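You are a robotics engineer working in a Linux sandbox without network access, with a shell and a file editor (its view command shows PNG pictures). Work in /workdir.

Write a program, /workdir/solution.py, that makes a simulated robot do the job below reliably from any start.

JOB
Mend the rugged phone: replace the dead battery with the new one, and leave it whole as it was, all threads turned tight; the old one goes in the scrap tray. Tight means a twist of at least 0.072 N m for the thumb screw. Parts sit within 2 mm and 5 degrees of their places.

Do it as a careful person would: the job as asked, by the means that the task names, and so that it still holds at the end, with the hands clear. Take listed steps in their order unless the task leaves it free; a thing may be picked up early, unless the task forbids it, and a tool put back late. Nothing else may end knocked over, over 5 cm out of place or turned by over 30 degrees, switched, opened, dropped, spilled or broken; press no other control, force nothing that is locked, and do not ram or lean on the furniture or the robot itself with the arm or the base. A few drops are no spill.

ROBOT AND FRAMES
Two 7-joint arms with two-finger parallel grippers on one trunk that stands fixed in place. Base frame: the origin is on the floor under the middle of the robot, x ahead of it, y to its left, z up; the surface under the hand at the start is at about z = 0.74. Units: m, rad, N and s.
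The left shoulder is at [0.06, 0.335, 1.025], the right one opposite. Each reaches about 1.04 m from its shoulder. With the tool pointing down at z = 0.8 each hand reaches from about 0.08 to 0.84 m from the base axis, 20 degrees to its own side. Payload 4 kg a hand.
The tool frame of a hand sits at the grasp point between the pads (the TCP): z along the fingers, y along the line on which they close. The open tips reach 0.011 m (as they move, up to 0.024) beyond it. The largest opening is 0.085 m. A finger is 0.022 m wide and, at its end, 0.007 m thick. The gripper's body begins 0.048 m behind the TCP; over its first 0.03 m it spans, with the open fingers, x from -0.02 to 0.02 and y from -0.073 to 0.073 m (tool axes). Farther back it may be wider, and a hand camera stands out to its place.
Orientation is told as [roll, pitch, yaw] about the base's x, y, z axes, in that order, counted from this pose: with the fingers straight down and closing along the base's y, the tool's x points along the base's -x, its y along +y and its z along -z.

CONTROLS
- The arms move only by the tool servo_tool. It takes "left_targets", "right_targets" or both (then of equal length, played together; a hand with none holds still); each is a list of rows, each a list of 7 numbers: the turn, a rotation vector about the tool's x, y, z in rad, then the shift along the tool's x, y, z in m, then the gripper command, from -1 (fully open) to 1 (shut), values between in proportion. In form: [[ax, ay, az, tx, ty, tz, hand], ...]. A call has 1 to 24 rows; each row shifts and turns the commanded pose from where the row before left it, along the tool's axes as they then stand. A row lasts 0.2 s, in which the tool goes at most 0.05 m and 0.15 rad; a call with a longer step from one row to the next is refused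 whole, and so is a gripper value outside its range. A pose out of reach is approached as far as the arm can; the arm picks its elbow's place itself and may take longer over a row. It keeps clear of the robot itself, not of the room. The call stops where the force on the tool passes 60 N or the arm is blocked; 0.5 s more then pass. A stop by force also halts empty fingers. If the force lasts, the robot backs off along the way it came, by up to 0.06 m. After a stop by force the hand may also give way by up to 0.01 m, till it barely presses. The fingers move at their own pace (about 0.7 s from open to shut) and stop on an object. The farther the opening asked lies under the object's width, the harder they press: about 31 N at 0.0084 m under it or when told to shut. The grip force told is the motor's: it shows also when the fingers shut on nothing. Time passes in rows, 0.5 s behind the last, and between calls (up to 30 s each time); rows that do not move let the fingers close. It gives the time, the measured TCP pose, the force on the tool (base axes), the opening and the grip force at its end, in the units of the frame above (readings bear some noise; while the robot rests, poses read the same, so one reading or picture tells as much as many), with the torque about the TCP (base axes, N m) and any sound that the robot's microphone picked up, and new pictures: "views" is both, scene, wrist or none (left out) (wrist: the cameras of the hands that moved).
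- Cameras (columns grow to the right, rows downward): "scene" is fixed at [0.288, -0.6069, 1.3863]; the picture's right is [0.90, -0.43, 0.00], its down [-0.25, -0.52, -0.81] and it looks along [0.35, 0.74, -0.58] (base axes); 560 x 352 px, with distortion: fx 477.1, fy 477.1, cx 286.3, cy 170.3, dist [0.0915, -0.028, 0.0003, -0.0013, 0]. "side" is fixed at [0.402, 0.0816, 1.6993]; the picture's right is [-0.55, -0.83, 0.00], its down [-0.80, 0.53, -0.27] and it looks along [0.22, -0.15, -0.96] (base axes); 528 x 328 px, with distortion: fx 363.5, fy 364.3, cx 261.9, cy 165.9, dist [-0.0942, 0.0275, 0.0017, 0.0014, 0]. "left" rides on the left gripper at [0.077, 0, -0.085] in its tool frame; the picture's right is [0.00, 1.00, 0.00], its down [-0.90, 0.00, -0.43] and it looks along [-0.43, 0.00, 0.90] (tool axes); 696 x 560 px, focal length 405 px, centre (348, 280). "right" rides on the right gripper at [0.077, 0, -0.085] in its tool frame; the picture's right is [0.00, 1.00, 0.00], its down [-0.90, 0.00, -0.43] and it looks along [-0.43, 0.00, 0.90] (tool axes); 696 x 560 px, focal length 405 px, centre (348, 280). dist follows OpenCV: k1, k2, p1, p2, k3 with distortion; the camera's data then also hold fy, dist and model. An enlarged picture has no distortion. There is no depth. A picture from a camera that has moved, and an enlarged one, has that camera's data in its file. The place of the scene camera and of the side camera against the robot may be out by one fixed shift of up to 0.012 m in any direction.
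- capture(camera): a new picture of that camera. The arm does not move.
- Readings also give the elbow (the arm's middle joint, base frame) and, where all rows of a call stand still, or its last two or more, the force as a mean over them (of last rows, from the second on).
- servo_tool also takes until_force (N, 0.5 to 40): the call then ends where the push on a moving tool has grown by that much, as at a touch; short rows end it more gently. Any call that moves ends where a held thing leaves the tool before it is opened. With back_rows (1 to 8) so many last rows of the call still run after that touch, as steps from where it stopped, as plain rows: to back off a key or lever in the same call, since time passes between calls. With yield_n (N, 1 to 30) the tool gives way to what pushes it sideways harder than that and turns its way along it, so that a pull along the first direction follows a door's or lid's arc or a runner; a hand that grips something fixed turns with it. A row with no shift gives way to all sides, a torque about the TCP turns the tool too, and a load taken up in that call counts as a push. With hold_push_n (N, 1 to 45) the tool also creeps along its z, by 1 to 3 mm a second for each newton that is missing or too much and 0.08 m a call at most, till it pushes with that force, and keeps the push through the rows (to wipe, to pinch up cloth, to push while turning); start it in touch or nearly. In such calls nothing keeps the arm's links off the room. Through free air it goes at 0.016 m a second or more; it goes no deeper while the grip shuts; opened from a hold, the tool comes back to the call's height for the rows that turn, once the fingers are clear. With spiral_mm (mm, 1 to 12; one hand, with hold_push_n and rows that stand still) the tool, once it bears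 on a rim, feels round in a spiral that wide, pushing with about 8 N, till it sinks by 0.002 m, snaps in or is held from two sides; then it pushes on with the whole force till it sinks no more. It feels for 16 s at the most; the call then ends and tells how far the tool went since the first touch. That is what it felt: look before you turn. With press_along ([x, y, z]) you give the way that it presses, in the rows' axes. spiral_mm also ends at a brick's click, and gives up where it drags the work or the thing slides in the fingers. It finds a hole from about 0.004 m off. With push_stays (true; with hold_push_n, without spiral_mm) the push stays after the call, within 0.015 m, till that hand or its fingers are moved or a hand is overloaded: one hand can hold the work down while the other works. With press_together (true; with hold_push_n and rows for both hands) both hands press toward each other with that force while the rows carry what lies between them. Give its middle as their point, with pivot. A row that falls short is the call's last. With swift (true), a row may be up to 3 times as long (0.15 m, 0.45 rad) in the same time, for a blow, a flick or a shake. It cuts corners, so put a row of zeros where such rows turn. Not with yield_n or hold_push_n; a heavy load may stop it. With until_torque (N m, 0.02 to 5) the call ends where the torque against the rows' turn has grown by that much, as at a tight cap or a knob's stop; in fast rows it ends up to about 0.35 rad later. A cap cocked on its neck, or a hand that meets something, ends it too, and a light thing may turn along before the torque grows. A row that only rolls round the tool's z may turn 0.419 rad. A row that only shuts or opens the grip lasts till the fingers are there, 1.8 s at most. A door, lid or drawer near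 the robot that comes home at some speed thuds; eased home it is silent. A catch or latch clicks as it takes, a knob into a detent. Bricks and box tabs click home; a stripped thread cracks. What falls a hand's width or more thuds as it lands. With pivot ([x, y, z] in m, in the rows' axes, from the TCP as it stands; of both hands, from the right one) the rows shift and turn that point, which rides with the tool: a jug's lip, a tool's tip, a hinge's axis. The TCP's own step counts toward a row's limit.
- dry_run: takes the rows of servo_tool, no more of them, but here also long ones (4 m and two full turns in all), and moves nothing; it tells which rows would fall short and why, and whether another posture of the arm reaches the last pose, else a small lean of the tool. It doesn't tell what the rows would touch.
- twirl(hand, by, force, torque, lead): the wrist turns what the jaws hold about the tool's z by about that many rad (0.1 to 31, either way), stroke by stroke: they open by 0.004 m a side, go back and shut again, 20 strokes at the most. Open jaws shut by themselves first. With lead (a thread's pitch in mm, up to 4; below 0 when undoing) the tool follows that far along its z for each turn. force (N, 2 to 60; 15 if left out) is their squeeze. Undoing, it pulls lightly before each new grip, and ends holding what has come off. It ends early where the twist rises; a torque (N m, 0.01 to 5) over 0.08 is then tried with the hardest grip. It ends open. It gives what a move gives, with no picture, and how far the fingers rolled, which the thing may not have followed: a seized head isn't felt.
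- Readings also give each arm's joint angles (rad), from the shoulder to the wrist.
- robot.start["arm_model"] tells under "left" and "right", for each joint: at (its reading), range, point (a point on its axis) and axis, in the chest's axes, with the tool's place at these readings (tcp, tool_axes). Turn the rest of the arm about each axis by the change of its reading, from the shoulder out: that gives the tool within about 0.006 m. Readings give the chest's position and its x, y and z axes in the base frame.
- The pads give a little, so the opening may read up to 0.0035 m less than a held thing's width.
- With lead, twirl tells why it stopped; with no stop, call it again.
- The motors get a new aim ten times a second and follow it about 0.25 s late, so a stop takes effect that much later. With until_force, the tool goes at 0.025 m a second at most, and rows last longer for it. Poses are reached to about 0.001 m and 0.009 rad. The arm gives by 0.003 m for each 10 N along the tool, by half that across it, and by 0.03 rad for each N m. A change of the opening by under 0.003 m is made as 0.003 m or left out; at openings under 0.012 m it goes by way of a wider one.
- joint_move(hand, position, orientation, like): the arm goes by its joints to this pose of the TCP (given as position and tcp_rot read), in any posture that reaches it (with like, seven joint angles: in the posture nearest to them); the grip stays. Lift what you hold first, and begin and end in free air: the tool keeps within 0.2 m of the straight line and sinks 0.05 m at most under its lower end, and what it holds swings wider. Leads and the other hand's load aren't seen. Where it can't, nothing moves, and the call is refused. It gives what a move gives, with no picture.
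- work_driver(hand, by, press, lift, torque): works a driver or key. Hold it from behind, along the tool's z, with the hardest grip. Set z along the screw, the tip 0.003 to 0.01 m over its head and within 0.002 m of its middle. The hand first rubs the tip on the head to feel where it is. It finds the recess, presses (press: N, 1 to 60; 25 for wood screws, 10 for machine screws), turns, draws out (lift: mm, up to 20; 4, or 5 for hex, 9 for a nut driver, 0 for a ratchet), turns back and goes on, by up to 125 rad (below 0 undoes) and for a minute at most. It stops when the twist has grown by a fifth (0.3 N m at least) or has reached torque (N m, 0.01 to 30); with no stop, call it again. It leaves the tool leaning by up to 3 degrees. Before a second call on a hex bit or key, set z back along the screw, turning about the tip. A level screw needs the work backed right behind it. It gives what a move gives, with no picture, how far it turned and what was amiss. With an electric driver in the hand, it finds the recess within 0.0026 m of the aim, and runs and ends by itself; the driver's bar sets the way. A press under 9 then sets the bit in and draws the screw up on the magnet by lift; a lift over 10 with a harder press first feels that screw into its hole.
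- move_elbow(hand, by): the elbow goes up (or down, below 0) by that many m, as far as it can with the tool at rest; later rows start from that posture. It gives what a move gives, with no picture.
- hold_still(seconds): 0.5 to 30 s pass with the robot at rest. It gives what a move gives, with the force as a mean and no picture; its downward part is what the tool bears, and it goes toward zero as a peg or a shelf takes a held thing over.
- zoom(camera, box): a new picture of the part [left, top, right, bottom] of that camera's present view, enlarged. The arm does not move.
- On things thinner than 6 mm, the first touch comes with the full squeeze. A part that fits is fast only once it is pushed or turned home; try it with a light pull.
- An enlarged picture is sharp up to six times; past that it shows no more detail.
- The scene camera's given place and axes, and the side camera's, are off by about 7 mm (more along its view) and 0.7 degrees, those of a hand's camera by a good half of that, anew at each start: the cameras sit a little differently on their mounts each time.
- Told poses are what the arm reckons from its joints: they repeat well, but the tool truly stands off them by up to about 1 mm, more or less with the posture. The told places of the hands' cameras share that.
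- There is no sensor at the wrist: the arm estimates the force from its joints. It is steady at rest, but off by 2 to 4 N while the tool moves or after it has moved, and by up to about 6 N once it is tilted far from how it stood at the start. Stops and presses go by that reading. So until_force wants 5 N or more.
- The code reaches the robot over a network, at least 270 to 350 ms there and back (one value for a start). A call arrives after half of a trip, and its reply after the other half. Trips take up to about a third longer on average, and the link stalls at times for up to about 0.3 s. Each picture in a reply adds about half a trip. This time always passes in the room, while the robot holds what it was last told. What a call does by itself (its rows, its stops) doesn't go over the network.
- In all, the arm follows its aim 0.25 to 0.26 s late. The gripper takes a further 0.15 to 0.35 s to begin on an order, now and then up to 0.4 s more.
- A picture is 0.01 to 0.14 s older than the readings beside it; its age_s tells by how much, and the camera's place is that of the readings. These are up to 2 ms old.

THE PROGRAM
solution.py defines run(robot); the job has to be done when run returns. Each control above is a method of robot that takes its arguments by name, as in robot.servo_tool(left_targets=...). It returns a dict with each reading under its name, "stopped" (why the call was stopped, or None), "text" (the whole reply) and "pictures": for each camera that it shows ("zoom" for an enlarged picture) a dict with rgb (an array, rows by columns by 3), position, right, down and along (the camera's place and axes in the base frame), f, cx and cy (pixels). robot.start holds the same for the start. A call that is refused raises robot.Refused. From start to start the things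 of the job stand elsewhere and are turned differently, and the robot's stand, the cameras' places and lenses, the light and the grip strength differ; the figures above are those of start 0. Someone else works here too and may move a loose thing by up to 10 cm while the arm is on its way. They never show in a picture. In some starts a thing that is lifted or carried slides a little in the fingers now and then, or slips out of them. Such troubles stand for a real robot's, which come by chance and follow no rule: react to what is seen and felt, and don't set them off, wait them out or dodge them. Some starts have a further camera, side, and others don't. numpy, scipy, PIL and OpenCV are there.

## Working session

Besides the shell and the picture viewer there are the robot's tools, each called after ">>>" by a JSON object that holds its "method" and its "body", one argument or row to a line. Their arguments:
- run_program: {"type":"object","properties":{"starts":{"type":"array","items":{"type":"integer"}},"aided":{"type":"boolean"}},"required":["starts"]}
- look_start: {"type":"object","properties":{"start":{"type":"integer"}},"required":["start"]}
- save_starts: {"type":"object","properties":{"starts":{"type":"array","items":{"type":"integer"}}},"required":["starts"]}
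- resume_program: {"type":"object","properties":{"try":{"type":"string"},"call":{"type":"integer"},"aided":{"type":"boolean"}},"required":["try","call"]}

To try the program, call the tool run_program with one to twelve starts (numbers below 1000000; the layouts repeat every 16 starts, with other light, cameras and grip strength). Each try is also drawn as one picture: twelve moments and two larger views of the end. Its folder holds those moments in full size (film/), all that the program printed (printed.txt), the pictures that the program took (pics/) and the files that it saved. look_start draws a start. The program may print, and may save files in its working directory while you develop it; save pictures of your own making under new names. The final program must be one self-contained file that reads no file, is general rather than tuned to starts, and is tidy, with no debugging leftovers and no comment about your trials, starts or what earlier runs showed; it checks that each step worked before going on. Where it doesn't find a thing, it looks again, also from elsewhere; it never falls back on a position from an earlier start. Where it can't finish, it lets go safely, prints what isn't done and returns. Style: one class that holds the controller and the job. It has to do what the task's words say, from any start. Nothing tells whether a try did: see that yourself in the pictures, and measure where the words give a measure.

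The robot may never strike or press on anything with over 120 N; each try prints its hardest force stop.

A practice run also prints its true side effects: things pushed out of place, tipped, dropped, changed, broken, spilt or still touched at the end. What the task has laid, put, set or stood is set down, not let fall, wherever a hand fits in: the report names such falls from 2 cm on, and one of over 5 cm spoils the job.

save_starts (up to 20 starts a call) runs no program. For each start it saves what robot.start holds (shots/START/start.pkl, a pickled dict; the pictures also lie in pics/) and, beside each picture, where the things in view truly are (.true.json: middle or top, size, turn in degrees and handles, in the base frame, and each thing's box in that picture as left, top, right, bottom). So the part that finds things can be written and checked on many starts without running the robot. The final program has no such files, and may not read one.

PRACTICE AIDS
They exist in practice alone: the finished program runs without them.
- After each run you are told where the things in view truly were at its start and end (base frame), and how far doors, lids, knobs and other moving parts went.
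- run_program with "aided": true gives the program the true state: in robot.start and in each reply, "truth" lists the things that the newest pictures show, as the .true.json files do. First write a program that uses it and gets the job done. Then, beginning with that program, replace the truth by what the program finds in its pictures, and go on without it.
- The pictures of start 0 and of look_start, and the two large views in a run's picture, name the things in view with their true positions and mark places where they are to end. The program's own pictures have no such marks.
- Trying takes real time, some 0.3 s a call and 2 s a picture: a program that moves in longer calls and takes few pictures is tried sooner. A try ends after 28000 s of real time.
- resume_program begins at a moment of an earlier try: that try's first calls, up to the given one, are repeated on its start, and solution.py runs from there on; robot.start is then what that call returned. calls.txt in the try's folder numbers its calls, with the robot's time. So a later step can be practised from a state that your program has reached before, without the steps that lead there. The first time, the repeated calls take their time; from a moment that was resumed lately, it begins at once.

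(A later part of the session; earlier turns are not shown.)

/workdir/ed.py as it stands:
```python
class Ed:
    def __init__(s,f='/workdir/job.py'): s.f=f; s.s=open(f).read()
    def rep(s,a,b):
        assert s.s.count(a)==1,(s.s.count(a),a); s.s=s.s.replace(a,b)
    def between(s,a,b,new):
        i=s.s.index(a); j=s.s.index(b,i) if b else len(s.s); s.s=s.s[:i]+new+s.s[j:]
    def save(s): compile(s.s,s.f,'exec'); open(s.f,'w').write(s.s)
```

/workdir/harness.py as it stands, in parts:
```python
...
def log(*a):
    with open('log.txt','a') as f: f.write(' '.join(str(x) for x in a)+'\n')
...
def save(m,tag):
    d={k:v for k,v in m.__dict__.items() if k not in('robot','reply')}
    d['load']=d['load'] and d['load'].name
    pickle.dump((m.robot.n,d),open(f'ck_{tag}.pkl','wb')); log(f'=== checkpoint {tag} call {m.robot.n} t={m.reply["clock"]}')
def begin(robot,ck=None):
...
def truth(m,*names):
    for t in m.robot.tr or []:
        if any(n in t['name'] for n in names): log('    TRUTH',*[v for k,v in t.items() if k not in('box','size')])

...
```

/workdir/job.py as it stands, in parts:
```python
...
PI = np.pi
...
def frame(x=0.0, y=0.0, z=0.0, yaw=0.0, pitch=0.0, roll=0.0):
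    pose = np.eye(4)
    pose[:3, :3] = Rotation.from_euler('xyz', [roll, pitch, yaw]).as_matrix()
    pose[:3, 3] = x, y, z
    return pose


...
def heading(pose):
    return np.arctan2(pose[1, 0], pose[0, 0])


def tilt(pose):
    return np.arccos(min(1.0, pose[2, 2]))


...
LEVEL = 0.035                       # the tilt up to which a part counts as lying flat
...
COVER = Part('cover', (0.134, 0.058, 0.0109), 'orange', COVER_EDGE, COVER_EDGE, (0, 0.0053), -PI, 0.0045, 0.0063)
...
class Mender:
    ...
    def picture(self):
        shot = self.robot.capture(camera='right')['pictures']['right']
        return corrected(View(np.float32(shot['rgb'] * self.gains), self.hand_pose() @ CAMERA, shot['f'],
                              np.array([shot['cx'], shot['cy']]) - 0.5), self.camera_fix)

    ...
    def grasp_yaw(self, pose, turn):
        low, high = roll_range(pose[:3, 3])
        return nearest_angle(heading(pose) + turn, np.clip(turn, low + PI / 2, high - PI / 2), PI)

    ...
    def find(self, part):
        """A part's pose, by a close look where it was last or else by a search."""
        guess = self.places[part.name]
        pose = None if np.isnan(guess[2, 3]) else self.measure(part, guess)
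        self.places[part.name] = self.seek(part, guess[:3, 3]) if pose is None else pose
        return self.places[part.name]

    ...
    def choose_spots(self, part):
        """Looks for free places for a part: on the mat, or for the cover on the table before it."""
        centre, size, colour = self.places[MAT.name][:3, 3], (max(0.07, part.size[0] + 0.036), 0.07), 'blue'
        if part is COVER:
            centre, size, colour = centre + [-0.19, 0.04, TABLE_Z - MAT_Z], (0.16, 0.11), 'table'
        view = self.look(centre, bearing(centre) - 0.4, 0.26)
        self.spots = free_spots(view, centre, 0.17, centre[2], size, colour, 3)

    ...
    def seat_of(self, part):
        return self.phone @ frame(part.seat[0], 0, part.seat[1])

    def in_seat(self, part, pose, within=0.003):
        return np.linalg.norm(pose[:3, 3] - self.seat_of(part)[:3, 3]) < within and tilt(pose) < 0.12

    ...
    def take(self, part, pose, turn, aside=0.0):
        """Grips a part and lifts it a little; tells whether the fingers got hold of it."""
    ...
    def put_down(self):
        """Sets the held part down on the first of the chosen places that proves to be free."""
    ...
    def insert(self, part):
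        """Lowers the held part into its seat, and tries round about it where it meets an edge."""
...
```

```bash
cd /workdir; sed -n 206,229p runs/080_start3/log.txt | cut -c1-260; sed -n 703,812p runs/080_start3/log.txt | cut -c1-260
```

```text
    take(cover, (0.6183,-0.1195,0.7745)y-0.0t0.0, -3.1416, 0) = True
  >put_down()
      [97] r11  t=288.8 p=[0.4927, -0.2362, 0.8029] e=[49.2 47.   0.2] r=[-0.005, -0.002, -3.14] F=[-0.2, 1.5, -1.2] Tz=-0.09 w=0.0493 g=0.0  row 7 (right hand): the held thing left the tool; the commanded pose is now the measured one 
  >lose_load()
!!! Trouble: the cover slipped out of the fingers.
  >let_go()
  >release()
      [98] r1  t=290.1 p=[0.4924, -0.2363, 0.8028] e=[-0.3 -0.1 -0.1] r=[-0.004, -0.002, -3.14] F=[-0.3, 1.5, -0.3] Tz=-0.1 w=0.0573 g=0.1   
      [99] r5  t=291.9 p=[0.493, -0.2356, 0.8149] e=[0.3 0.7 0. ] r=[-0.004, -0.002, -3.14] F=[0.6, 0.1, -1.4] Tz=-0.3 w=0.0573 g=0.1   
  >remove(cover)
  >find(cover)
  >seek(cover, [ 0.4927 -0.2361     nan])
  >free_phone()
      [100] r13  t=295.9 p=[0.4278, -0.2244, 0.9589] e=[0.4 0.2 0.2] r=[0.0, -0.004, -0.178] F=[0.6, 1.4, -1.9] Tz=-0.09 w=0.0853 g=0.1   
      [101] capture
    sightings(view, cover, (0.4927,-0.2361,0.7546)y0.1t0.0, 0.2000) = [[0.9211, (0.5555,-0.1900,0.7606)y-3.5t23.2]] cpu3.9
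    sightings(view, cover, (0.6187,-0.1197,0.7732)y0.1t0.0, 0.1200) = [[0.9286, (0.5556,-0.1900,0.7604)y-3.5t23.2]] cpu4.0
      [102] r11  t=308.0 p=[0.5505, -0.1896, 0.8254] e=[0.3 0.  0. ] r=[0.0, -0.002, 3.079] F=[-1.0, 1.9, -0.1] Tz=0.12 w=0.0853 g=0.1   
      [103] capture
    sightings(view, cover, (0.5556,-0.1900,0.7604)y-3.5t23.2, 0.0500) = [[0.9398, (0.5577,-0.1903,0.7591)y-3.6t22.7]] cpu2.0
    recognise(view, cover, (0.5556,-0.1900,0.7604)y-3.5t23.2, 0.0500) = [0.9398, (0.5577,-0.1903,0.7591)y-3.6t22.7] cpu2.0
    seek(cover, [ 0.4927 -0.2361     nan]) = (0.5577,-0.1903,0.7591)y-3.6t22.7
    find(cover) = (0.5577,-0.1903,0.7591)y-3.6t22.7
=== checkpoint 4 call 103 t=308.0
#### STEP 11 put in the cover 688.7
  >install(cover)
MOVED cover (0.5577,-0.1903,0.7591)y-3.6t22.7 (0.6191,-0.2353,0.7591)y10.4t0.0
  >measure_phone(-3.1416)
      [299] r7  t=691.6 p=[0.6131, -0.1188, 0.8333] e=[-0.1  0.4 -0.9] r=[0.003, 0.002, -3.138] F=[0.1, 0.9, -0.9] Tz=-0.06 w=0.0849 g=0.0   
      [300] capture
    measure_phone(-3.1416) = view
  >fetch(cover)
  >find(cover)
  >measure(cover, (0.6191,-0.2353,0.7591)y10.4t0.0)
      [301] r6  t=694.1 p=[0.6139, -0.2363, 0.8241] e=[ 0.1 -0.   0.1] r=[0.0, 0.005, -2.955] F=[0.7, 0.2, 0.2] Tz=-0.05 w=0.0849 g=0.1   
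      [302] capture
    sightings(view, cover, (0.6191,-0.2353,0.7591)y10.4t0.0, 0.0500) = [] cpu2.0
    recognise(view, cover, (0.6191,-0.2353,0.7591)y10.4t0.0, 0.0500) = [0.0000, None] cpu2.0
  >seek(cover, [ 0.6191 -0.2353  0.7591])
  >free_phone()
      [303] r12  t=700.9 p=[0.555, -0.2209, 0.9584] e=[ 0.4 -0.2 -0.3] r=[-0.002, -0.003, -0.224] F=[-0.5, 1.3, -0.8] Tz=-0.05 w=0.0849 g=0.0   
      [304] capture
    sightings(view, cover, (0.6191,-0.2353,0.7546)y0.2t0.0, 0.2000) = [[0.9530, (0.5567,-0.1899,0.7593)y-3.7t22.2]] cpu3.5
    sightings(view, cover, (0.6181,-0.1191,0.7732)y0.2t0.0, 0.1200) = [[0.9530, (0.5567,-0.1899,0.7593)y-3.6t22.2]] cpu2.3
      [305] r11  t=710.6 p=[0.5513, -0.19, 0.8237] e=[-0.  -0.5 -0.6] r=[0.0, 0.004, 3.08] F=[-2.3, 2.0, -0.9] Tz=0.13 w=0.0849 g=0.1   
      [306] capture
    sightings(view, cover, (0.5567,-0.1899,0.7593)y-3.7t22.2, 0.0500) = [[0.9305, (0.5576,-0.1902,0.7591)y-3.7t22.8]] cpu1.4
    recognise(view, cover, (0.5567,-0.1899,0.7593)y-3.7t22.2, 0.0500) = [0.9305, (0.5576,-0.1902,0.7591)y-3.7t22.8] cpu1.4
    seek(cover, [ 0.6191 -0.2353  0.7591]) = (0.5576,-0.1902,0.7591)y-3.7t22.8
    find(cover) = (0.5576,-0.1902,0.7591)y-3.7t22.8
  >choose_spots(cover)
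      [307] r12  t=716.3 p=[0.4048, -0.2713, 0.9151] e=[ 0.4 -0.6  0.4] r=[0.002, -0.007, -0.264] F=[-0.7, 1.2, -1.1] Tz=-0.06 w=0.0849 g=0.1   
      [308] capture
    free_spots(view, [ 0.4498 -0.2832  0.7397], 0.1700, 0.7397, [0.1600, 0.1100], tab) = [[ 0.4438 -0.2832  0.7397], [ 0.4058 -0.1892  0.7397], [ 0.3958 -0.3772  0.7397]] cpu0.2
  >shift(cover)
  >find(cover)
  >measure(cover, (0.5576,-0.1902,0.7591)y-3.7t22.8)
      [309] r10  t=720.3 p=[0.5522, -0.1894, 0.8241] e=[-0.   0.4 -0. ] r=[0.0, 0.004, 3.083] F=[0.1, 0.8, 0.3] Tz=-0.08 w=0.0849 g=0.1   
      [310] capture
    sightings(view, cover, (0.5576,-0.1902,0.7591)y-3.7t22.8, 0.0500) = [[0.9267, (0.5577,-0.1899,0.7596)y-3.5t22.8]] cpu0.5
    recognise(view, cover, (0.5576,-0.1902,0.7591)y-3.7t22.8, 0.0500) = [0.9267, (0.5577,-0.1899,0.7596)y-3.5t22.8] cpu0.5
    measure(cover, (0.5576,-0.1902,0.7591)y-3.7t22.8) = (0.5577,-0.1899,0.7596)y-3.5t22.8
    find(cover) = (0.5577,-0.1899,0.7596)y-3.5t22.8
  >take(cover, (0.5577,-0.1899,0.7596)y-3.5t22.8, -3.1416, 0)
      [311] r6  t=723.7 p=[0.5569, -0.1989, 0.81] e=[-0.   0.2 -0.1] r=[-0.395, 0.014, 3.086] F=[-0.6, 1.2, 0.5] Tz=-0.1 w=0.0667 g=0.0   
      [312] r7 {'until_force': 8} t=725.9 p=[0.5571, -0.1993, 0.7815] e=[ 0.1 -0.1 -0. ] r=[-0.395, 0.014, 3.086] F=[-1.0, 0.6, 0.1] Tz=-0.02 w=0.0667 g=0.1   
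      [313] r15 {'until_force': 6} t=727.8 p=[0.5571, -0.196, 0.7761] e=[-0.8 -7.2 19.4] r=[-0.397, 0.014, 3.086] F=[-0.3, 2.9, -1.8] Tz=-0.09 w=0.0663 g=0.0  row 6 (right hand): FORCE; the commanded pose now lies on the row's line, as far along as the tool go
      [314] r12 {'until_force': 6} t=729.3 p=[0.558, -0.1958, 0.7758] e=[ 0.2 -7.1 19.1] r=[-0.395, 0.014, 3.086] F=[0.1, 2.7, 0.2] Tz=-0.14 w=0.0667 g=0.0  row 4 (right hand): FORCE; the commanded pose now lies on the row's line, as far along as the tool got 
    touch([ 0.5584 -0.1829  0.7429], [-0.0352 -0.3859  0.9219]) = 0.0113
      [315] r5  t=731.1 p=[0.5575, -0.197, 0.7877] e=[ 0.4 -0.4  0.2] r=[-0.395, 0.014, 3.086] F=[-0.7, 0.2, -1.5] Tz=-0.23 w=0.0667 g=0.0   
    take(cover, (0.5577,-0.1899,0.7596)y-3.5t22.8, -3.1416, 0) = False
  >find(cover)
  >measure(cover, (0.5577,-0.1899,0.7596)y-3.5t22.8)
      [316] r6  t=733.4 p=[0.5526, -0.1901, 0.8253] e=[ 0.2 -0.5  0.7] r=[-0.002, 0.0, 3.082] F=[-0.5, 0.2, -0.9] Tz=-0.1 w=0.0849 g=0.0   
      [317] capture
    sightings(view, cover, (0.5577,-0.1899,0.7596)y-3.5t22.8, 0.0500) = [[0.9474, (0.5579,-0.1901,0.7596)y-3.6t22.8]] cpu1.0
    recognise(view, cover, (0.5577,-0.1899,0.7596)y-3.5t22.8, 0.0500) = [0.9474, (0.5579,-0.1901,0.7596)y-3.6t22.8] cpu1.0
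    measure(cover, (0.5577,-0.1899,0.7596)y-3.5t22.8) = (0.5579,-0.1901,0.7596)y-3.6t22.8
    find(cover) = (0.5579,-0.1901,0.7596)y-3.6t22.8
  >take(cover, (0.5579,-0.1901,0.7596)y-3.6t22.8, -3.1416, 0.0080)
      [318] r6  t=737.3 p=[0.549, -0.1987, 0.8101] e=[-0.   0.1 -0. ] r=[-0.4, 0.014, 3.086] F=[-0.1, 2.0, 0.5] Tz=-0.01 w=0.0667 g=0.1   
      [319] r7 {'until_force': 8} t=739.5 p=[0.5489, -0.199, 0.7811] e=[-0.2 -0.1 -0.3] r=[-0.398, 0.014, 3.086] F=[-0.6, 1.1, -0.2] Tz=0.0 w=0.0667 g=0.2   
      [320] r15 {'until_force': 6} t=741.4 p=[0.5491, -0.1959, 0.7769] e=[-0.9 -7.4 20.3] r=[-0.398, 0.014, 3.086] F=[-1.2, 2.7, 0.7] Tz=-0.14 w=0.0667 g=0.1  row 6 (right hand): FORCE; the commanded pose now lies on the row's line, as far along as the tool go
      [321] r13 {'until_force': 6} t=743.1 p=[0.5503, -0.195, 0.775] e=[ 0.3 -6.5 18.4] r=[-0.395, 0.018, 3.085] F=[1.0, 3.0, 0.9] Tz=0.02 w=0.0663 g=0.0  row 4 (right hand): FORCE; the commanded pose now lies on the row's line, as far along as the tool got 
      [322] r11 {'until_force': 6} t=744.6 p=[0.5498, -0.1946, 0.7739] e=[-0.2 -6.2 17.3] r=[-0.395, 0.016, 3.085] F=[-1.8, 2.8, -1.1] Tz=-0.19 w=0.0667 g=0.1  row 4 (right hand): FORCE; the commanded pose now lies on the row's line, as far along as the tool g
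      [323] r11 {'until_force': 6} t=746.2 p=[0.5503, -0.1952, 0.773] e=[ 0.3 -6.7 16.4] r=[-0.395, 0.016, 3.083] F=[0.2, 2.4, 0.9] Tz=-0.07 w=0.0667 g=0.1  row 4 (right hand): FORCE; the commanded pose now lies on the row's line, as far along as the tool got 
    touch([ 0.5505 -0.1827  0.7428], [-0.0356 -0.3861  0.9218]) = 0.0087
      [324] r5  t=748.0 p=[0.5496, -0.1955, 0.7847] e=[ 0.3 -0.3 -0.3] r=[-0.395, 0.018, 3.083] F=[-0.5, 1.2, -1.0] Tz=-0.17 w=0.0667 g=0.1   
    take(cover, (0.5579,-0.1901,0.7596)y-3.6t22.8, -3.1416, 0.0080) = False
  >find(cover)
  >measure(cover, (0.5579,-0.1901,0.7596)y-3.6t22.8)
      [325] r6  t=750.3 p=[0.553, -0.1897, 0.8247] e=[0.5 0.1 0.1] r=[-0.004, -0.002, 3.08] F=[-0.6, 1.3, -0.5] Tz=-0.02 w=0.0849 g=0.0   
      [326] capture
    sightings(view, cover, (0.5579,-0.1901,0.7596)y-3.6t22.8, 0.0500) = [[0.9417, (0.5577,-0.1901,0.7595)y-3.6t22.9]] cpu0.6
    recognise(view, cover, (0.5579,-0.1901,0.7596)y-3.6t22.8, 0.0500) = [0.9417, (0.5577,-0.1901,0.7595)y-3.6t22.9] cpu0.6
    measure(cover, (0.5579,-0.1901,0.7596)y-3.6t22.8) = (0.5577,-0.1901,0.7595)y-3.6t22.9
    find(cover) = (0.5577,-0.1901,0.7595)y-3.6t22.9
  >take(cover, (0.5577,-0.1901,0.7595)y-3.6t22.9, -3.1416, -0.0080)
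      [327] r6  t=753.8 p=[0.5642, -0.2, 0.8104] e=[-0.7 -0.1  0.2] r=[-0.399, 0.014, 3.079] F=[0.8, 2.1, -0.2] Tz=-0.09 w=0.0667 g=0.1   
      [328] r7 {'until_force': 8} t=756.0 p=[0.5649, -0.2, 0.7807] e=[-0.  -0.1 -0.8] r=[-0.399, 0.014, 3.079] F=[-0.4, 1.6, 0.4] Tz=-0.01 w=0.0667 g=0.2   
      [329] r15 {'until_force': 6} t=758.3 p=[0.565, -0.1963, 0.7748] e=[-0.9 -6.9 18.1] r=[-0.398, 0.013, 3.079] F=[-2.0, 0.8, 0.8] Tz=-0.17 w=0.0667 g=0.1  row 7 (right hand): FORCE; the commanded pose now lies on the row's line, as far along as the tool got
      [330] r11 {'until_force': 6} t=759.9 p=[0.5652, -0.1971, 0.7741] e=[-0.6 -7.7 17.4] r=[-0.393, 0.011, 3.075] F=[-1.6, 1.4, 2.4] Tz=-0.35 w=0.0667 g=0.1  row 4 (right hand): FORCE; the commanded pose now lies on the row's line, as far along as the tool go
    touch([ 0.5663 -0.1836  0.7429], [-0.0352 -0.3871  0.9214]) = 0.0100
      [331] r5  t=761.6 p=[0.5656, -0.1966, 0.786] e=[ 0.5  0.2 -0.3] r=[-0.403, 0.014, 3.084] F=[-1.3, 1.5, -1.2] Tz=-0.3 w=0.0667 g=0.1   
    take(cover, (0.5577,-0.1901,0.7595)y-3.6t22.9, -3.1416, -0.0080) = False
  >drag(cover)
  >find(cover)
  >measure(cover, (0.5577,-0.1901,0.7595)y-3.6t22.9)
      [332] r6  t=763.9 p=[0.5525, -0.1901, 0.8241] e=[ 0.2 -0.3 -0.3] r=[0.002, 0.004, 3.081] F=[0.0, 0.4, -0.2] Tz=-0.04 w=0.0849 g=0.1   
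      [333] capture
    sightings(view, cover, (0.5577,-0.1901,0.7595)y-3.6t22.9, 0.0500) = [[0.9267, (0.5576,-0.1903,0.7592)y-3.6t22.7]] cpu1.2
    recognise(view, cover, (0.5577,-0.1901,0.7595)y-3.6t22.9, 0.0500) = [0.9267, (0.5576,-0.1903,0.7592)y-3.6t22.7] cpu1.2
    measure(cover, (0.5577,-0.1901,0.7595)y-3.6t22.9) = (0.5576,-0.1903,0.7592)y-3.6t22.7
    find(cover) = (0.5576,-0.1903,0.7592)y-3.6t22.7
      [334] r6  t=767.7 p=[0.5725, -0.1781, 0.7948] e=[-0.1  0.  -0.4] r=[0.0, 0.005, 3.081] F=[-0.4, 1.1, -0.8] Tz=-0.11 w=0.0 g=22.4   
      [335] r12 {'until_force': 6} t=769.6 p=[0.5725, -0.178, 0.7898] e=[-0.1  0.1 15.6] r=[0.0, 0.005, 3.082] F=[-0.6, 0.5, 0.8] Tz=0.03 w=0.0 g=22.9  row 6 (right hand): FORCE; the commanded pose now lies on the row's line, as far along as the tool got 
      [336] r9 {'until_force': 6} t=771.2 p=[0.5724, -0.1779, 0.7898] e=[-0.2  0.2 15.6] r=[0.0, 0.005, 3.082] F=[-0.5, 0.2, 2.0] Tz=-0.05 w=0.0 g=23.5  row 4 (right hand): FORCE; the commanded pose now lies on the row's line, as far along as the tool got 
    touch([ 0.5726 -0.1781  0.7592]) = 0.0066
  >bear_down([[ 0.5726 -0.1781  0.7658 -3.2037  0.      0.    ], [ 0.5726 -0.1781  )
      [337] r24 {'hold_push_n': 8} t=776.8 p=[0.5435, -0.2018, 0.7805] e=[ 0.9  0.8 -9.3] r=[-0.002, 0.007, 3.082] F=[0.9, 1.4, 5.5] Tz=-0.14 w=0.0 g=23.1   
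      [338] r6  t=778.8 p=[0.5425, -0.2024, 0.7962] e=[ -0.1   0.2 -11.6] r=[0.0, 0.005, 3.082] F=[-0.5, 0.2, -1.2] Tz=-0.26 w=0.0 g=23.3   
!!! Trouble: the cover could not be gripped.
  >let_go()
  >release()
      [339] r1  t=780.7 p=[0.5424, -0.2025, 0.796] e=[-0.1 -0.1 -0.2] r=[0.0, 0.005, 3.082] F=[-0.6, 0.3, -1.1] Tz=-0.26 w=0.0081 g=0.0   
      [340] r5  t=782.5 p=[0.5426, -0.2025, 0.8076] e=[ 0.2 -0.1 -0.6] r=[0.0, 0.005, 3.082] F=[-0.1, 0.5, -0.7] Tz=-0.25 w=0.0081 g=0.1   
  >install(cover)
  >measure_phone(-3.1416)
      [341] r8  t=784.9 p=[0.6129, -0.1185, 0.8333] e=[ 0.1  0.6 -0.9] r=[0.0, -0.007, -3.142] F=[-0.1, 1.3, -0.8] Tz=-0.12 w=0.0853 g=0.1   
      [342] capture
    measure_phone(-3.1416) = view
  >fetch(cover)
  >find(cover)
  >measure(cover, (0.5576,-0.1903,0.7592)y-3.6t22.7)
```

```bash
cd /workdir; sed -n 778,830p runs/080_start9/log.txt | cut -c1-260; cat raw.py
```

```text
      [337] r6  t=819.2 p=[0.4463, -0.1375, 0.7734] e=[-0.2 -0.  -0.1] r=[0.0, 0.002, 3.134] F=[1.2, -1.3, -2.6] Tz=-0.07 w=0.0581 g=37.4   
    pull() = True
    take(cover, (0.4464,-0.1375,0.7507)y-0.2t0.0, -3.1416) = True
  >insert(cover)
      [338] r12  t=821.6 p=[0.5812, -0.0058, 0.8033] e=[-37.6 -35.6   0. ] r=[0.002, 0.0, -3.142] F=[-0.6, -2.7, -1.6] Tz=0.01 w=0.0468 g=0.0  row 8 (right hand): the held thing left the tool; the commanded pose is now the measured one 
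  >lose_load()
!!! Trouble: the cover slipped out of the fingers.
  >let_go()
  >release()
      [339] r1  t=822.9 p=[0.5813, -0.0056, 0.8037] e=[0.1 0.2 0.4] r=[0.0, 0.0, -3.142] F=[0.9, -2.7, -1.4] Tz=-0.09 w=0.0547 g=0.2   
      [340] r5  t=824.8 p=[0.5812, -0.006, 0.8152] e=[-0.  -0.2 -0.1] r=[0.0, 0.0, -3.14] F=[1.5, -1.1, -2.6] Tz=-0.07 w=0.0547 g=0.1   
  >install(cover)
  >find(cover)
  >seek(cover, [ 0.5812 -0.0058     nan])
  >free_phone()
  >measure(cover, (0.6186,0.0297,0.7749)y0.0t0.0)
      [341] r6  t=827.0 p=[0.6131, 0.0292, 0.8393] e=[-0.1 -0.6 -0.6] r=[0.0, 0.0, -3.142] F=[0.2, -0.1, -3.1] Tz=-0.03 w=0.0847 g=0.0   
      [342] capture
    sightings(view, cover, (0.6186,0.0297,0.7749)y0.0t0.0, 0.0500) = [[0.6635, (0.5488,-0.0358,0.7640)y-3.2t21.4]] cpu1.6
    recognise(view, cover, (0.6186,0.0297,0.7749)y0.0t0.0, 0.0500) = [0.6635, (0.5488,-0.0358,0.7640)y-3.2t21.4] cpu1.6
      [343] r11  t=833.5 p=[0.5158, -0.0164, 0.9586] e=[-0.1  0.2 -0.5] r=[0.0, 0.0, 0.164] F=[1.6, -0.9, -1.7] Tz=-0.16 w=0.0847 g=0.1   
      [344] capture
    sightings(view, cover, (0.5812,-0.0058,0.7550)y0.0t0.0, 0.2000) = [[0.9549, (0.5442,-0.0397,0.7597)y-4.3t22.2]] cpu2.1
    sightings(view, cover, (0.6186,0.0297,0.7736)y0.0t0.0, 0.1200) = [[0.9549, (0.5442,-0.0397,0.7598)y-4.3t22.2]] cpu1.7
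      [345] r12  t=841.8 p=[0.5386, -0.0394, 0.8255] e=[-0.2 -0.2  0.7] r=[-0.002, 0.0, 3.068] F=[-0.2, 0.3, -1.2] Tz=-0.01 w=0.0847 g=0.1   
      [346] capture
    sightings(view, cover, (0.5442,-0.0397,0.7597)y-4.3t22.2, 0.0500) = [[0.9248, (0.5449,-0.0394,0.7590)y-4.2t22.6]] cpu0.8
    recognise(view, cover, (0.5442,-0.0397,0.7597)y-4.3t22.2, 0.0500) = [0.9248, (0.5449,-0.0394,0.7590)y-4.2t22.6] cpu0.8
    seek(cover, [ 0.5812 -0.0058     nan]) = (0.5449,-0.0394,0.7590)y-4.2t22.6
    find(cover) = (0.5449,-0.0394,0.7590)y-4.2t22.6
  >measure_phone(-3.1416)
      [347] r8  t=845.6 p=[0.6132, 0.0302, 0.8344] e=[-0.   0.5 -0.2] r=[0.004, 0.003, -3.14] F=[2.4, -2.1, -1.5] Tz=-0.05 w=0.0847 g=0.0   
      [348] capture
    measure_phone(-3.1416) = view
  >fetch(cover)
  >find(cover)
  >measure(cover, (0.5449,-0.0394,0.7590)y-4.2t22.6)
      [349] r6  t=848.2 p=[0.5394, -0.0394, 0.824] e=[-0.1 -0.4 -0. ] r=[0.0, 0.002, 3.072] F=[0.8, 0.0, -1.5] Tz=-0.15 w=0.0847 g=0.2   
      [350] capture
    sightings(view, cover, (0.5449,-0.0394,0.7590)y-4.2t22.6, 0.0500) = [[0.9192, (0.5447,-0.0398,0.7589)y-4.1t22.6]] cpu0.8
    recognise(view, cover, (0.5449,-0.0394,0.7590)y-4.2t22.6, 0.0500) = [0.9192, (0.5447,-0.0398,0.7589)y-4.1t22.6] cpu0.8
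    measure(cover, (0.5449,-0.0394,0.7590)y-4.2t22.6) = (0.5447,-0.0398,0.7589)y-4.1t22.6
    find(cover) = (0.5447,-0.0398,0.7589)y-4.1t22.6
  >choose_spots(cover)
      [351] r13  t=854.0 p=[0.3999, -0.14, 0.915] e=[ 0.6 -0.4 -0.1] r=[0.0, 0.0, 0.079] F=[0.4, -1.4, -4.1] Tz=-0.02 w=0.0847 g=0.1   
      [352] capture
    free_spots(view, [ 0.4463 -0.136   0.7401], 0.1700, 0.7401, [0.1600, 0.1100], tab) = [[ 0.4423 -0.136   0.7401], [ 0.4303 -0.23    0.7401], [ 0.3943 -0.042   0.7401]] cpu0.1
  >shift(cover)
  >find(cover)
  >measure(cover, (0.5447,-0.0398,0.7589)y-4.1t22.6)
      [353] r11  t=858.4 p=[0.5388, -0.0387, 0.824] e=[-0.5  0.6  0.1] r=[-0.002, 0.0, 3.073] F=[1.5, -1.0, -2.0] Tz=0.03 w=0.0847 g=0.1   
      [354] capture
    sightings(view, cover, (0.5447,-0.0398,0.7589)y-4.1t22.6, 0.0500) = [[0.9229, (0.5445,-0.0394,0.7589)y-4.2t22.7]] cpu0.8
import sys,json,glob,cv2,numpy as np
def caps(run):
    calls=[int(l.split()[0]) for l in open(f'runs/{run}/calls.txt') if 'capture' in l]
    files=sorted(glob.glob(f'runs/{run}/pics/*_right.png'),key=lambda f:int(f.split('/')[-1].split('_')[0]))[1:]
    return dict(zip(calls,files))
if __name__=='__main__':
    C=caps(sys.argv[1]); ims=[]
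    for c in sys.argv[2:]:
        f=C[int(c)]; j=json.load(open(f[:-3]+'json')); print(c,f,j['position'],j['along'])
        im=cv2.imread(f)[::-1,::-1].copy(); cv2.putText(im,c,(5,25),0,0.9,(0,255,255),2); ims.append(im)
    while len(ims)%3 and len(ims)>3: ims.append(ims[0]*0)
    n=min(3,len(ims)); im=np.vstack([np.hstack(ims[i:i+n]) for i in range(0,len(ims),n)])
    cv2.imwrite('v.png',cv2.resize(im,None,fx=0.75,fy=0.75,interpolation=cv2.INTER_AREA) if n==3 else im)
```

```bash
cd /workdir; python3 raw.py 080_start3 304 306 308 >/dev/null; cp v.png v1.png; python3 raw.py 080_start9 342 344 346 > /dev/null; python3 -c "
import cv2,numpy as np
cv2.imwrite('v.png',np.vstack([cv2.imread('v1.png'),cv2.imread('v.png')]))"
```

```text
(no output)
```

View /workdir/v.png

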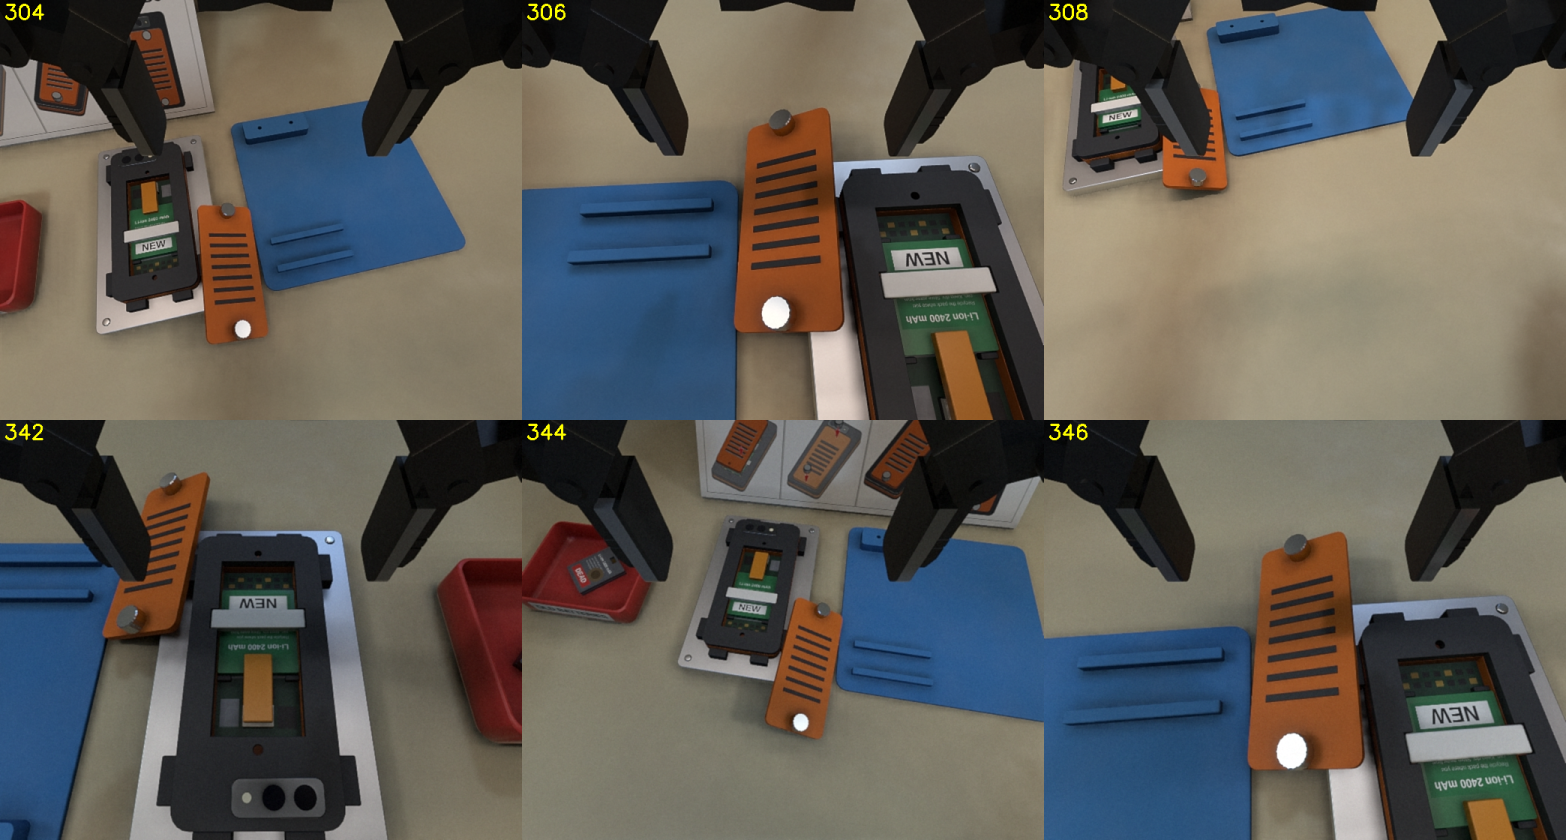

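```bash
cd /workdir; cp job.py job_v8.py; cat > e1.py <<'EOF'
from ed import Ed
e=Ed()
e.rep('''    def take(self, part, pose, turn, aside=0.0):
        """Grips a part and lifts it a little; tells whether the fingers got hold of it."""
        yaw, rim = self.grasp_yaw(pose, turn), self.phone[2, 3]
        width = part.size[1] if abs(np.cos(turn)) > 0.5 else part.size[0]
        opening, seated, flat = width + 0.009, self.in_seat(part, pose), tilt(pose) < LEVEL
        if flat or seated:
            pose = frame(*pose[:2, 3], (self.seat_of(part) if seated else pose)[2, 3], heading(pose))
''','''    def take(self, part, pose, turn, aside=0.0, upright=False):
        """Grips a part and lifts it a little; tells whether the fingers got hold of it."""
        yaw, rim = self.grasp_yaw(pose, turn), self.phone[2, 3]
        width = part.size[1] if abs(np.cos(turn)) > 0.5 else part.size[0]
        opening, seated, flat = width + 0.009, self.in_seat(part, pose), tilt(pose) < LEVEL
        if flat or seated:
            pose = frame(*pose[:2, 3], (self.seat_of(part) if seated else pose)[2, 3], heading(pose))
        elif upright:       # the fingers reach down to the lower edge of the tilted part
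            grasp = pose @ frame(yaw=yaw - heading(pose)) @ frame(aside)
            slope, drop = grasp[2, 1], pose[2, 3] - grasp[2, 3]
            pose = frame(*pose[:2, 3], pose[2, 3] - drop - abs(slope) * width / 2, heading(pose))
            width *= np.sqrt(1 - slope ** 2)
''')
e.rep('''        turns = [part.turn] if part is COVER else [part.turn, part.turn + PI / 2]
        if not any(self.take(part, self.find(part), turn, aside) for aside in (0, 0.008, -0.008) for turn in turns):
''','''        grips = [(turn, aside) for aside in (0, 0.008, -0.008) for turn in (part.turn, part.turn + PI / 2)]
        if part is COVER:
            grips = [(part.turn, aside, upright) for aside in (0, 0.05, -0.05) for upright in (False, True)]
        if not any(self.take(part, self.find(part), *grip) for grip in grips):
''')
e.rep('''    marks = marks[marks[:, 3:6] @ pose[:3, :3].T @ direction > 0.9]
''','''    marks = marks[marks[:, 3:6] @ pose[:3, :3].T @ direction > 0.9]
    if not len(marks):
        return None
''')
e.rep("if part is COVER and self.in_seat(part, pose):\n","if part is COVER and self.in_seat(part, pose, 0.012):\n")
e.save()
EOF
python3 e1.py; cat > solution.py <<'EOF'
import sys; sys.path.insert(0,'/workdir')
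import harness
from harness import *
def run(robot):
    m=begin(robot,'/workdir/runs/080_start3/ck_4.pkl')
    job.print=lambda *a:log('!!!',*a)
    m.choose_spots(COVER)
    for g in ((-PI,0.05,False),(-PI,0.05,True)):
        ok=m.take(COVER,m.find(COVER),*g)
        if ok: break
    m.picture(); truth(m,'cover','screw')
    m.put_down(); m.find(COVER); truth(m,'cover','screw')
EOF
```

```text
(no output)
```

>>> {"method": "resume_program", "body": {
  "try": "080_start3",
  "call": 103,
  "aided": true
}}

```text
start 3: the program ran to its end; ended at 347 s after 22 calls; force stops 0; side effects: none; picture: runs/081_start3/film.png
truly, at the start (base frame, m): new battery middle [0.663, -0.331, 0.747], turned -57.0 degrees; back cover middle [0.619, -0.12, 0.769], turned -90.0 degrees; thumb screw middle [0.56, -0.12, 0.775], turned -90.0 degrees; thumb screw middle [0.678, -0.12, 0.775], turned -90.0 degrees; fix scrap top [0.618, 0.07, 0.744], turned -90.0 degrees; scrap tray middle [0.618, 0.07, 0.755], turned -90.0 degrees; rugged phone middle [0.628, -0.12, 0.762], turned -90.0 degrees; leaflet middle [0.87, 0.005, 0.873], turned -90.0 degrees
truly, at the end (base frame, m): new battery middle [0.663, -0.331, 0.747], turned -57.0 degrees; back cover middle [0.444, -0.283, 0.745], turned -90.0 degrees; battery connector middle [0.646, -0.119, 0.765], turned -90.0 degrees; thumb screw middle [0.386, -0.284, 0.751], turned 15.0 degrees; thumb screw middle [0.503, -0.284, 0.751], turned 14.0 degrees; dead battery middle [0.61, -0.119, 0.76], turned -90.0 degrees; fix scrap top [0.618, 0.07, 0.744], turned -90.0 degrees; rugged phone middle [0.627, -0.119, 0.762], turned -90.0 degrees; scrap tray middle [0.618, 0.07, 0.755], turned -90.0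 degrees
```

```bash
cd /workdir; sed -n 1,80p runs/081_start3/log.txt | cut -c1-250
```

```text
resume deviation 0.00034164019476862575
  >choose_spots(cover)
      [104] r12  t=312.3 p=[0.4037, -0.2701, 0.9143] e=[-0.6  0.6 -0.4] r=[-0.005, -0.002, -0.265] F=[0.9, 0.3, -0.6] Tz=-0.04 w=0.0853 g=0.1   
      [105] capture
    free_spots(view, [ 0.4498 -0.2832  0.7397], 0.1700, 0.7397, [0.1600, 0.1100], tab) = [[ 0.4438 -0.2832  0.7397], [ 0.4058 -0.1892  0.7397], [ 0.3938 -0.3772  0.7397]] cpu0.2
  >find(cover)
  >measure(cover, (0.5577,-0.1903,0.7591)y-3.6t22.7)
      [106] r10  t=316.4 p=[0.5523, -0.1899, 0.8241] e=[0. 0. 0.] r=[0.0, 0.0, 3.077] F=[0.5, 0.1, -0.8] Tz=0.14 w=0.0853 g=0.2   
      [107] capture
    sightings(view, cover, (0.5577,-0.1903,0.7591)y-3.6t22.7, 0.0500) = [[0.9436, (0.5577,-0.1902,0.7592)y-3.6t22.8]] cpu0.7
    recognise(view, cover, (0.5577,-0.1903,0.7591)y-3.6t22.7, 0.0500) = [0.9436, (0.5577,-0.1902,0.7592)y-3.6t22.8] cpu0.7
    measure(cover, (0.5577,-0.1903,0.7591)y-3.6t22.7) = (0.5577,-0.1902,0.7592)y-3.6t22.8
    find(cover) = (0.5577,-0.1902,0.7592)y-3.6t22.8
  >take(cover, (0.5577,-0.1902,0.7592)y-3.6t22.8, -3.1416, 0.0500, False)
      [108] r7  t=319.9 p=[0.5059, -0.1966, 0.8093] e=[-1.  -0.4 -0.3] r=[-0.397, 0.011, 3.076] F=[-1.5, 2.0, 0.2] Tz=-0.06 w=0.0673 g=0.0   
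      [109] r7 {'until_force': 8} t=322.1 p=[0.5076, -0.1964, 0.7801] e=[ 0.7 -0.2 -0.5] r=[-0.397, 0.011, 3.076] F=[1.2, 0.8, 0.0] Tz=0.23 w=0.0673 g=0.1   
      [110] r15 {'until_force': 6} t=324.8 p=[0.5079, -0.1914, 0.7704] e=[ 0.  -5.6 14.6] r=[-0.395, 0.011, 3.076] F=[-1.8, 1.8, 2.5] Tz=-0.07 w=0.0673 g=0.1  row 9 (right hand): FORCE; the commanded pose now lies on the row's line, as far along as t
      [111] r9 {'until_force': 6} t=326.4 p=[0.5079, -0.1918, 0.7702] e=[ 0.  -6.  14.4] r=[-0.395, 0.009, 3.076] F=[-1.8, 2.2, 1.7] Tz=-0.13 w=0.0673 g=0.0  row 4 (right hand): FORCE; the commanded pose now lies on the row's line, as far along as th
    touch([ 0.5084 -0.18    0.742 ], [-0.0352 -0.3862  0.9217]) = 0.0066
      [112] r3  t=327.7 p=[0.5077, -0.193, 0.7719] e=[ 0.5 -0.  -0.9] r=[-0.397, 0.011, 3.076] F=[-0.9, 1.6, -0.6] Tz=-0.18 w=0.0673 g=0.1   
      [113] r1  t=329.1 p=[0.5077, -0.193, 0.772] e=[ 0.5 -0.  -0.8] r=[-0.397, 0.011, 3.076] F=[-0.9, 1.6, -0.5] Tz=-0.19 w=0.058 g=32.1   
  >lift(cover, (0.5577,-0.1902,0.7592)y-3.6t22.8, (-0.0500,-0.0000,0.0000)y-18)
  >load_offset()
      [114] capture
    load_offset() = 0.0003
  >pull()
      [115] r6  t=331.6 p=[0.5079, -0.1928, 0.7805] e=[ 0.8  0.2 -0.4] r=[-0.397, 0.011, 3.076] F=[-0.4, 1.7, -1.4] Tz=-0.27 w=0.058 g=32.1   
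    pull() = True
      [116] r5  t=333.4 p=[0.5073, -0.1927, 0.8119] e=[ 0.1  0.3 -0.3] r=[-0.397, 0.011, 3.076] F=[-1.2, 2.9, -2.1] Tz=-0.24 w=0.058 g=31.8   
      [117] r4  t=335.0 p=[0.5087, -0.1838, 0.8134] e=[ 0.7 -0.1 -0.6] r=[-0.002, 0.0, 3.077] F=[-0.6, 0.3, -0.4] Tz=-0.03 w=0.058 g=32.0   
    take(cover, (0.5577,-0.1902,0.7592)y-3.6t22.8, -3.1416, 0.0500, False) = True
      [118] capture
    TRUTH back cover [0.558, -0.187, 0.793] -94.0 1 [0.786, 0.799]
    TRUTH thumb screw [0.499, -0.184, 0.799] 11.0 1 [0.79, 0.808]
    TRUTH thumb screw [0.617, -0.192, 0.798] 11.0 1 [0.788, 0.807]
  >put_down()
      [119] r7  t=337.6 p=[0.3946, -0.2831, 0.8019] e=[ 0.   0.1 -0.8] r=[0.002, 0.001, 3.14] F=[0.8, 0.6, -1.1] Tz=-0.02 w=0.058 g=31.8   
      [120] r2  t=338.8 p=[0.3947, -0.2828, 0.7788] e=[ 0.1  0.4 -0.4] r=[0.002, 0.003, 3.14] F=[0.5, 1.0, -1.9] Tz=-0.05 w=0.058 g=32.2   
      [121] r13 {'until_force': 6} t=341.5 p=[0.3957, -0.2834, 0.766] e=[ 1.1 -0.2  9.8] r=[0.004, 0.007, 3.14] F=[0.4, 1.5, 0.4] Tz=0.05 w=0.058 g=32.4  row 10 (right hand): FORCE; the commanded pose now lies on the row's line, as far along as the t
    touch([ 0.3945 -0.2833  0.7412]) = 0.0008
  >release()
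      [122] r1  t=342.9 p=[0.3948, -0.2831, 0.766] e=[0.3 0.2 0. ] r=[0.0, -0.001, 3.139] F=[-0.3, 0.8, 0.1] Tz=-0.03 w=0.066 g=0.0   
      [123] r5  t=344.7 p=[0.3951, -0.2832, 0.7778] e=[ 0.6  0.1 -0.2] r=[0.0, -0.001, 3.139] F=[0.0, 1.3, -2.6] Tz=-0.1 w=0.066 g=0.1   
  >find(cover)
  >measure(cover, (0.4450,-0.2835,0.7506)y-0.1t0.5)
      [124] r7  t=346.9 p=[0.4397, -0.2832, 0.8152] e=[ 0.1  0.3 -0.4] r=[0.0, -0.001, 3.139] F=[0.3, 0.4, 0.4] Tz=0.09 w=0.0849 g=0.0   
      [125] capture
    measure(cover, (0.4450,-0.2835,0.7506)y-0.1t0.5) = (0.4442,-0.2834,0.7506)y-0.3t0.5
    find(cover) = (0.4442,-0.2834,0.7506)y-0.3t0.5
    TRUTH back cover [0.444, -0.283, 0.745] -90.0 0 [0.74, 0.751]
    TRUTH thumb screw [0.386, -0.284, 0.751] 15.0 0 [0.742, 0.76]
    TRUTH thumb screw [0.503, -0.284, 0.751] 14.0 0 [0.742, 0.76]
```

```bash
cd /workdir; cat > solution.py <<'EOF'
import sys; sys.path.insert(0,'/workdir')
import harness
from harness import *
def run(robot):
    m=begin(robot,'/workdir/runs/080_start9/ck_10.pkl')
    job.print=lambda *a:log('!!!',*a)
    m.places['cover']=frame(0.5449,-0.0394,np.nan)
    m.choose_spots(COVER)
    for g in ((-PI,0.0,True),(-PI,0.05,True),(-PI,0.05,False)):
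        ok=m.take(COVER,m.find(COVER),*g)
        if ok: break
    m.picture(); truth(m,'cover','screw')
    m.put_down(); m.find(COVER); truth(m,'cover','screw')
EOF
```

```text
(no output)
```

>>> {"method": "resume_program", "body": {
  "try": "080_start9",
  "call": 340,
  "aided": true
}}

```text
start 9: the program ran to its end; ended at 879 s after 27 calls; force stops 0; side effects: none; picture: runs/082_start9/film.png
truly, at the start (base frame, m): new battery middle [0.627, -0.174, 0.747], turned -84.0 degrees; back cover middle [0.619, 0.03, 0.769], turned -90.0 degrees; thumb screw middle [0.56, 0.03, 0.775], turned -90.0 degrees; thumb screw middle [0.678, 0.03, 0.775], turned -90.0 degrees; fix scrap top [0.618, 0.22, 0.744], turned -90.0 degrees; scrap tray middle [0.618, 0.22, 0.755], turned -90.0 degrees; rugged phone middle [0.628, 0.03, 0.762], turned -90.0 degrees
truly, at the end (base frame, m): new battery middle [0.611, 0.03, 0.76], turned -90.0 degrees; back cover middle [0.444, -0.134, 0.745], turned -89.0 degrees; battery connector middle [0.647, 0.03, 0.765], turned -90.0 degrees; thumb screw middle [0.385, -0.135, 0.751], turned 15.0 degrees; thumb screw middle [0.504, -0.133, 0.751], turned 12.0 degrees; dead battery middle [0.624, 0.223, 0.747], turned -135.0 degrees; fix scrap top [0.618, 0.22, 0.744], turned -90.0 degrees; rugged phone middle [0.628, 0.03, 0.762], turned -90.0 degrees; scrap tray middle [0.618, 0.22, 0.755], turned -90.0 degrees; leaflet middle [0.868, -0.071, 0.873], turned -89.0 degrees
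DIVERGED 0.05127339259371773
```

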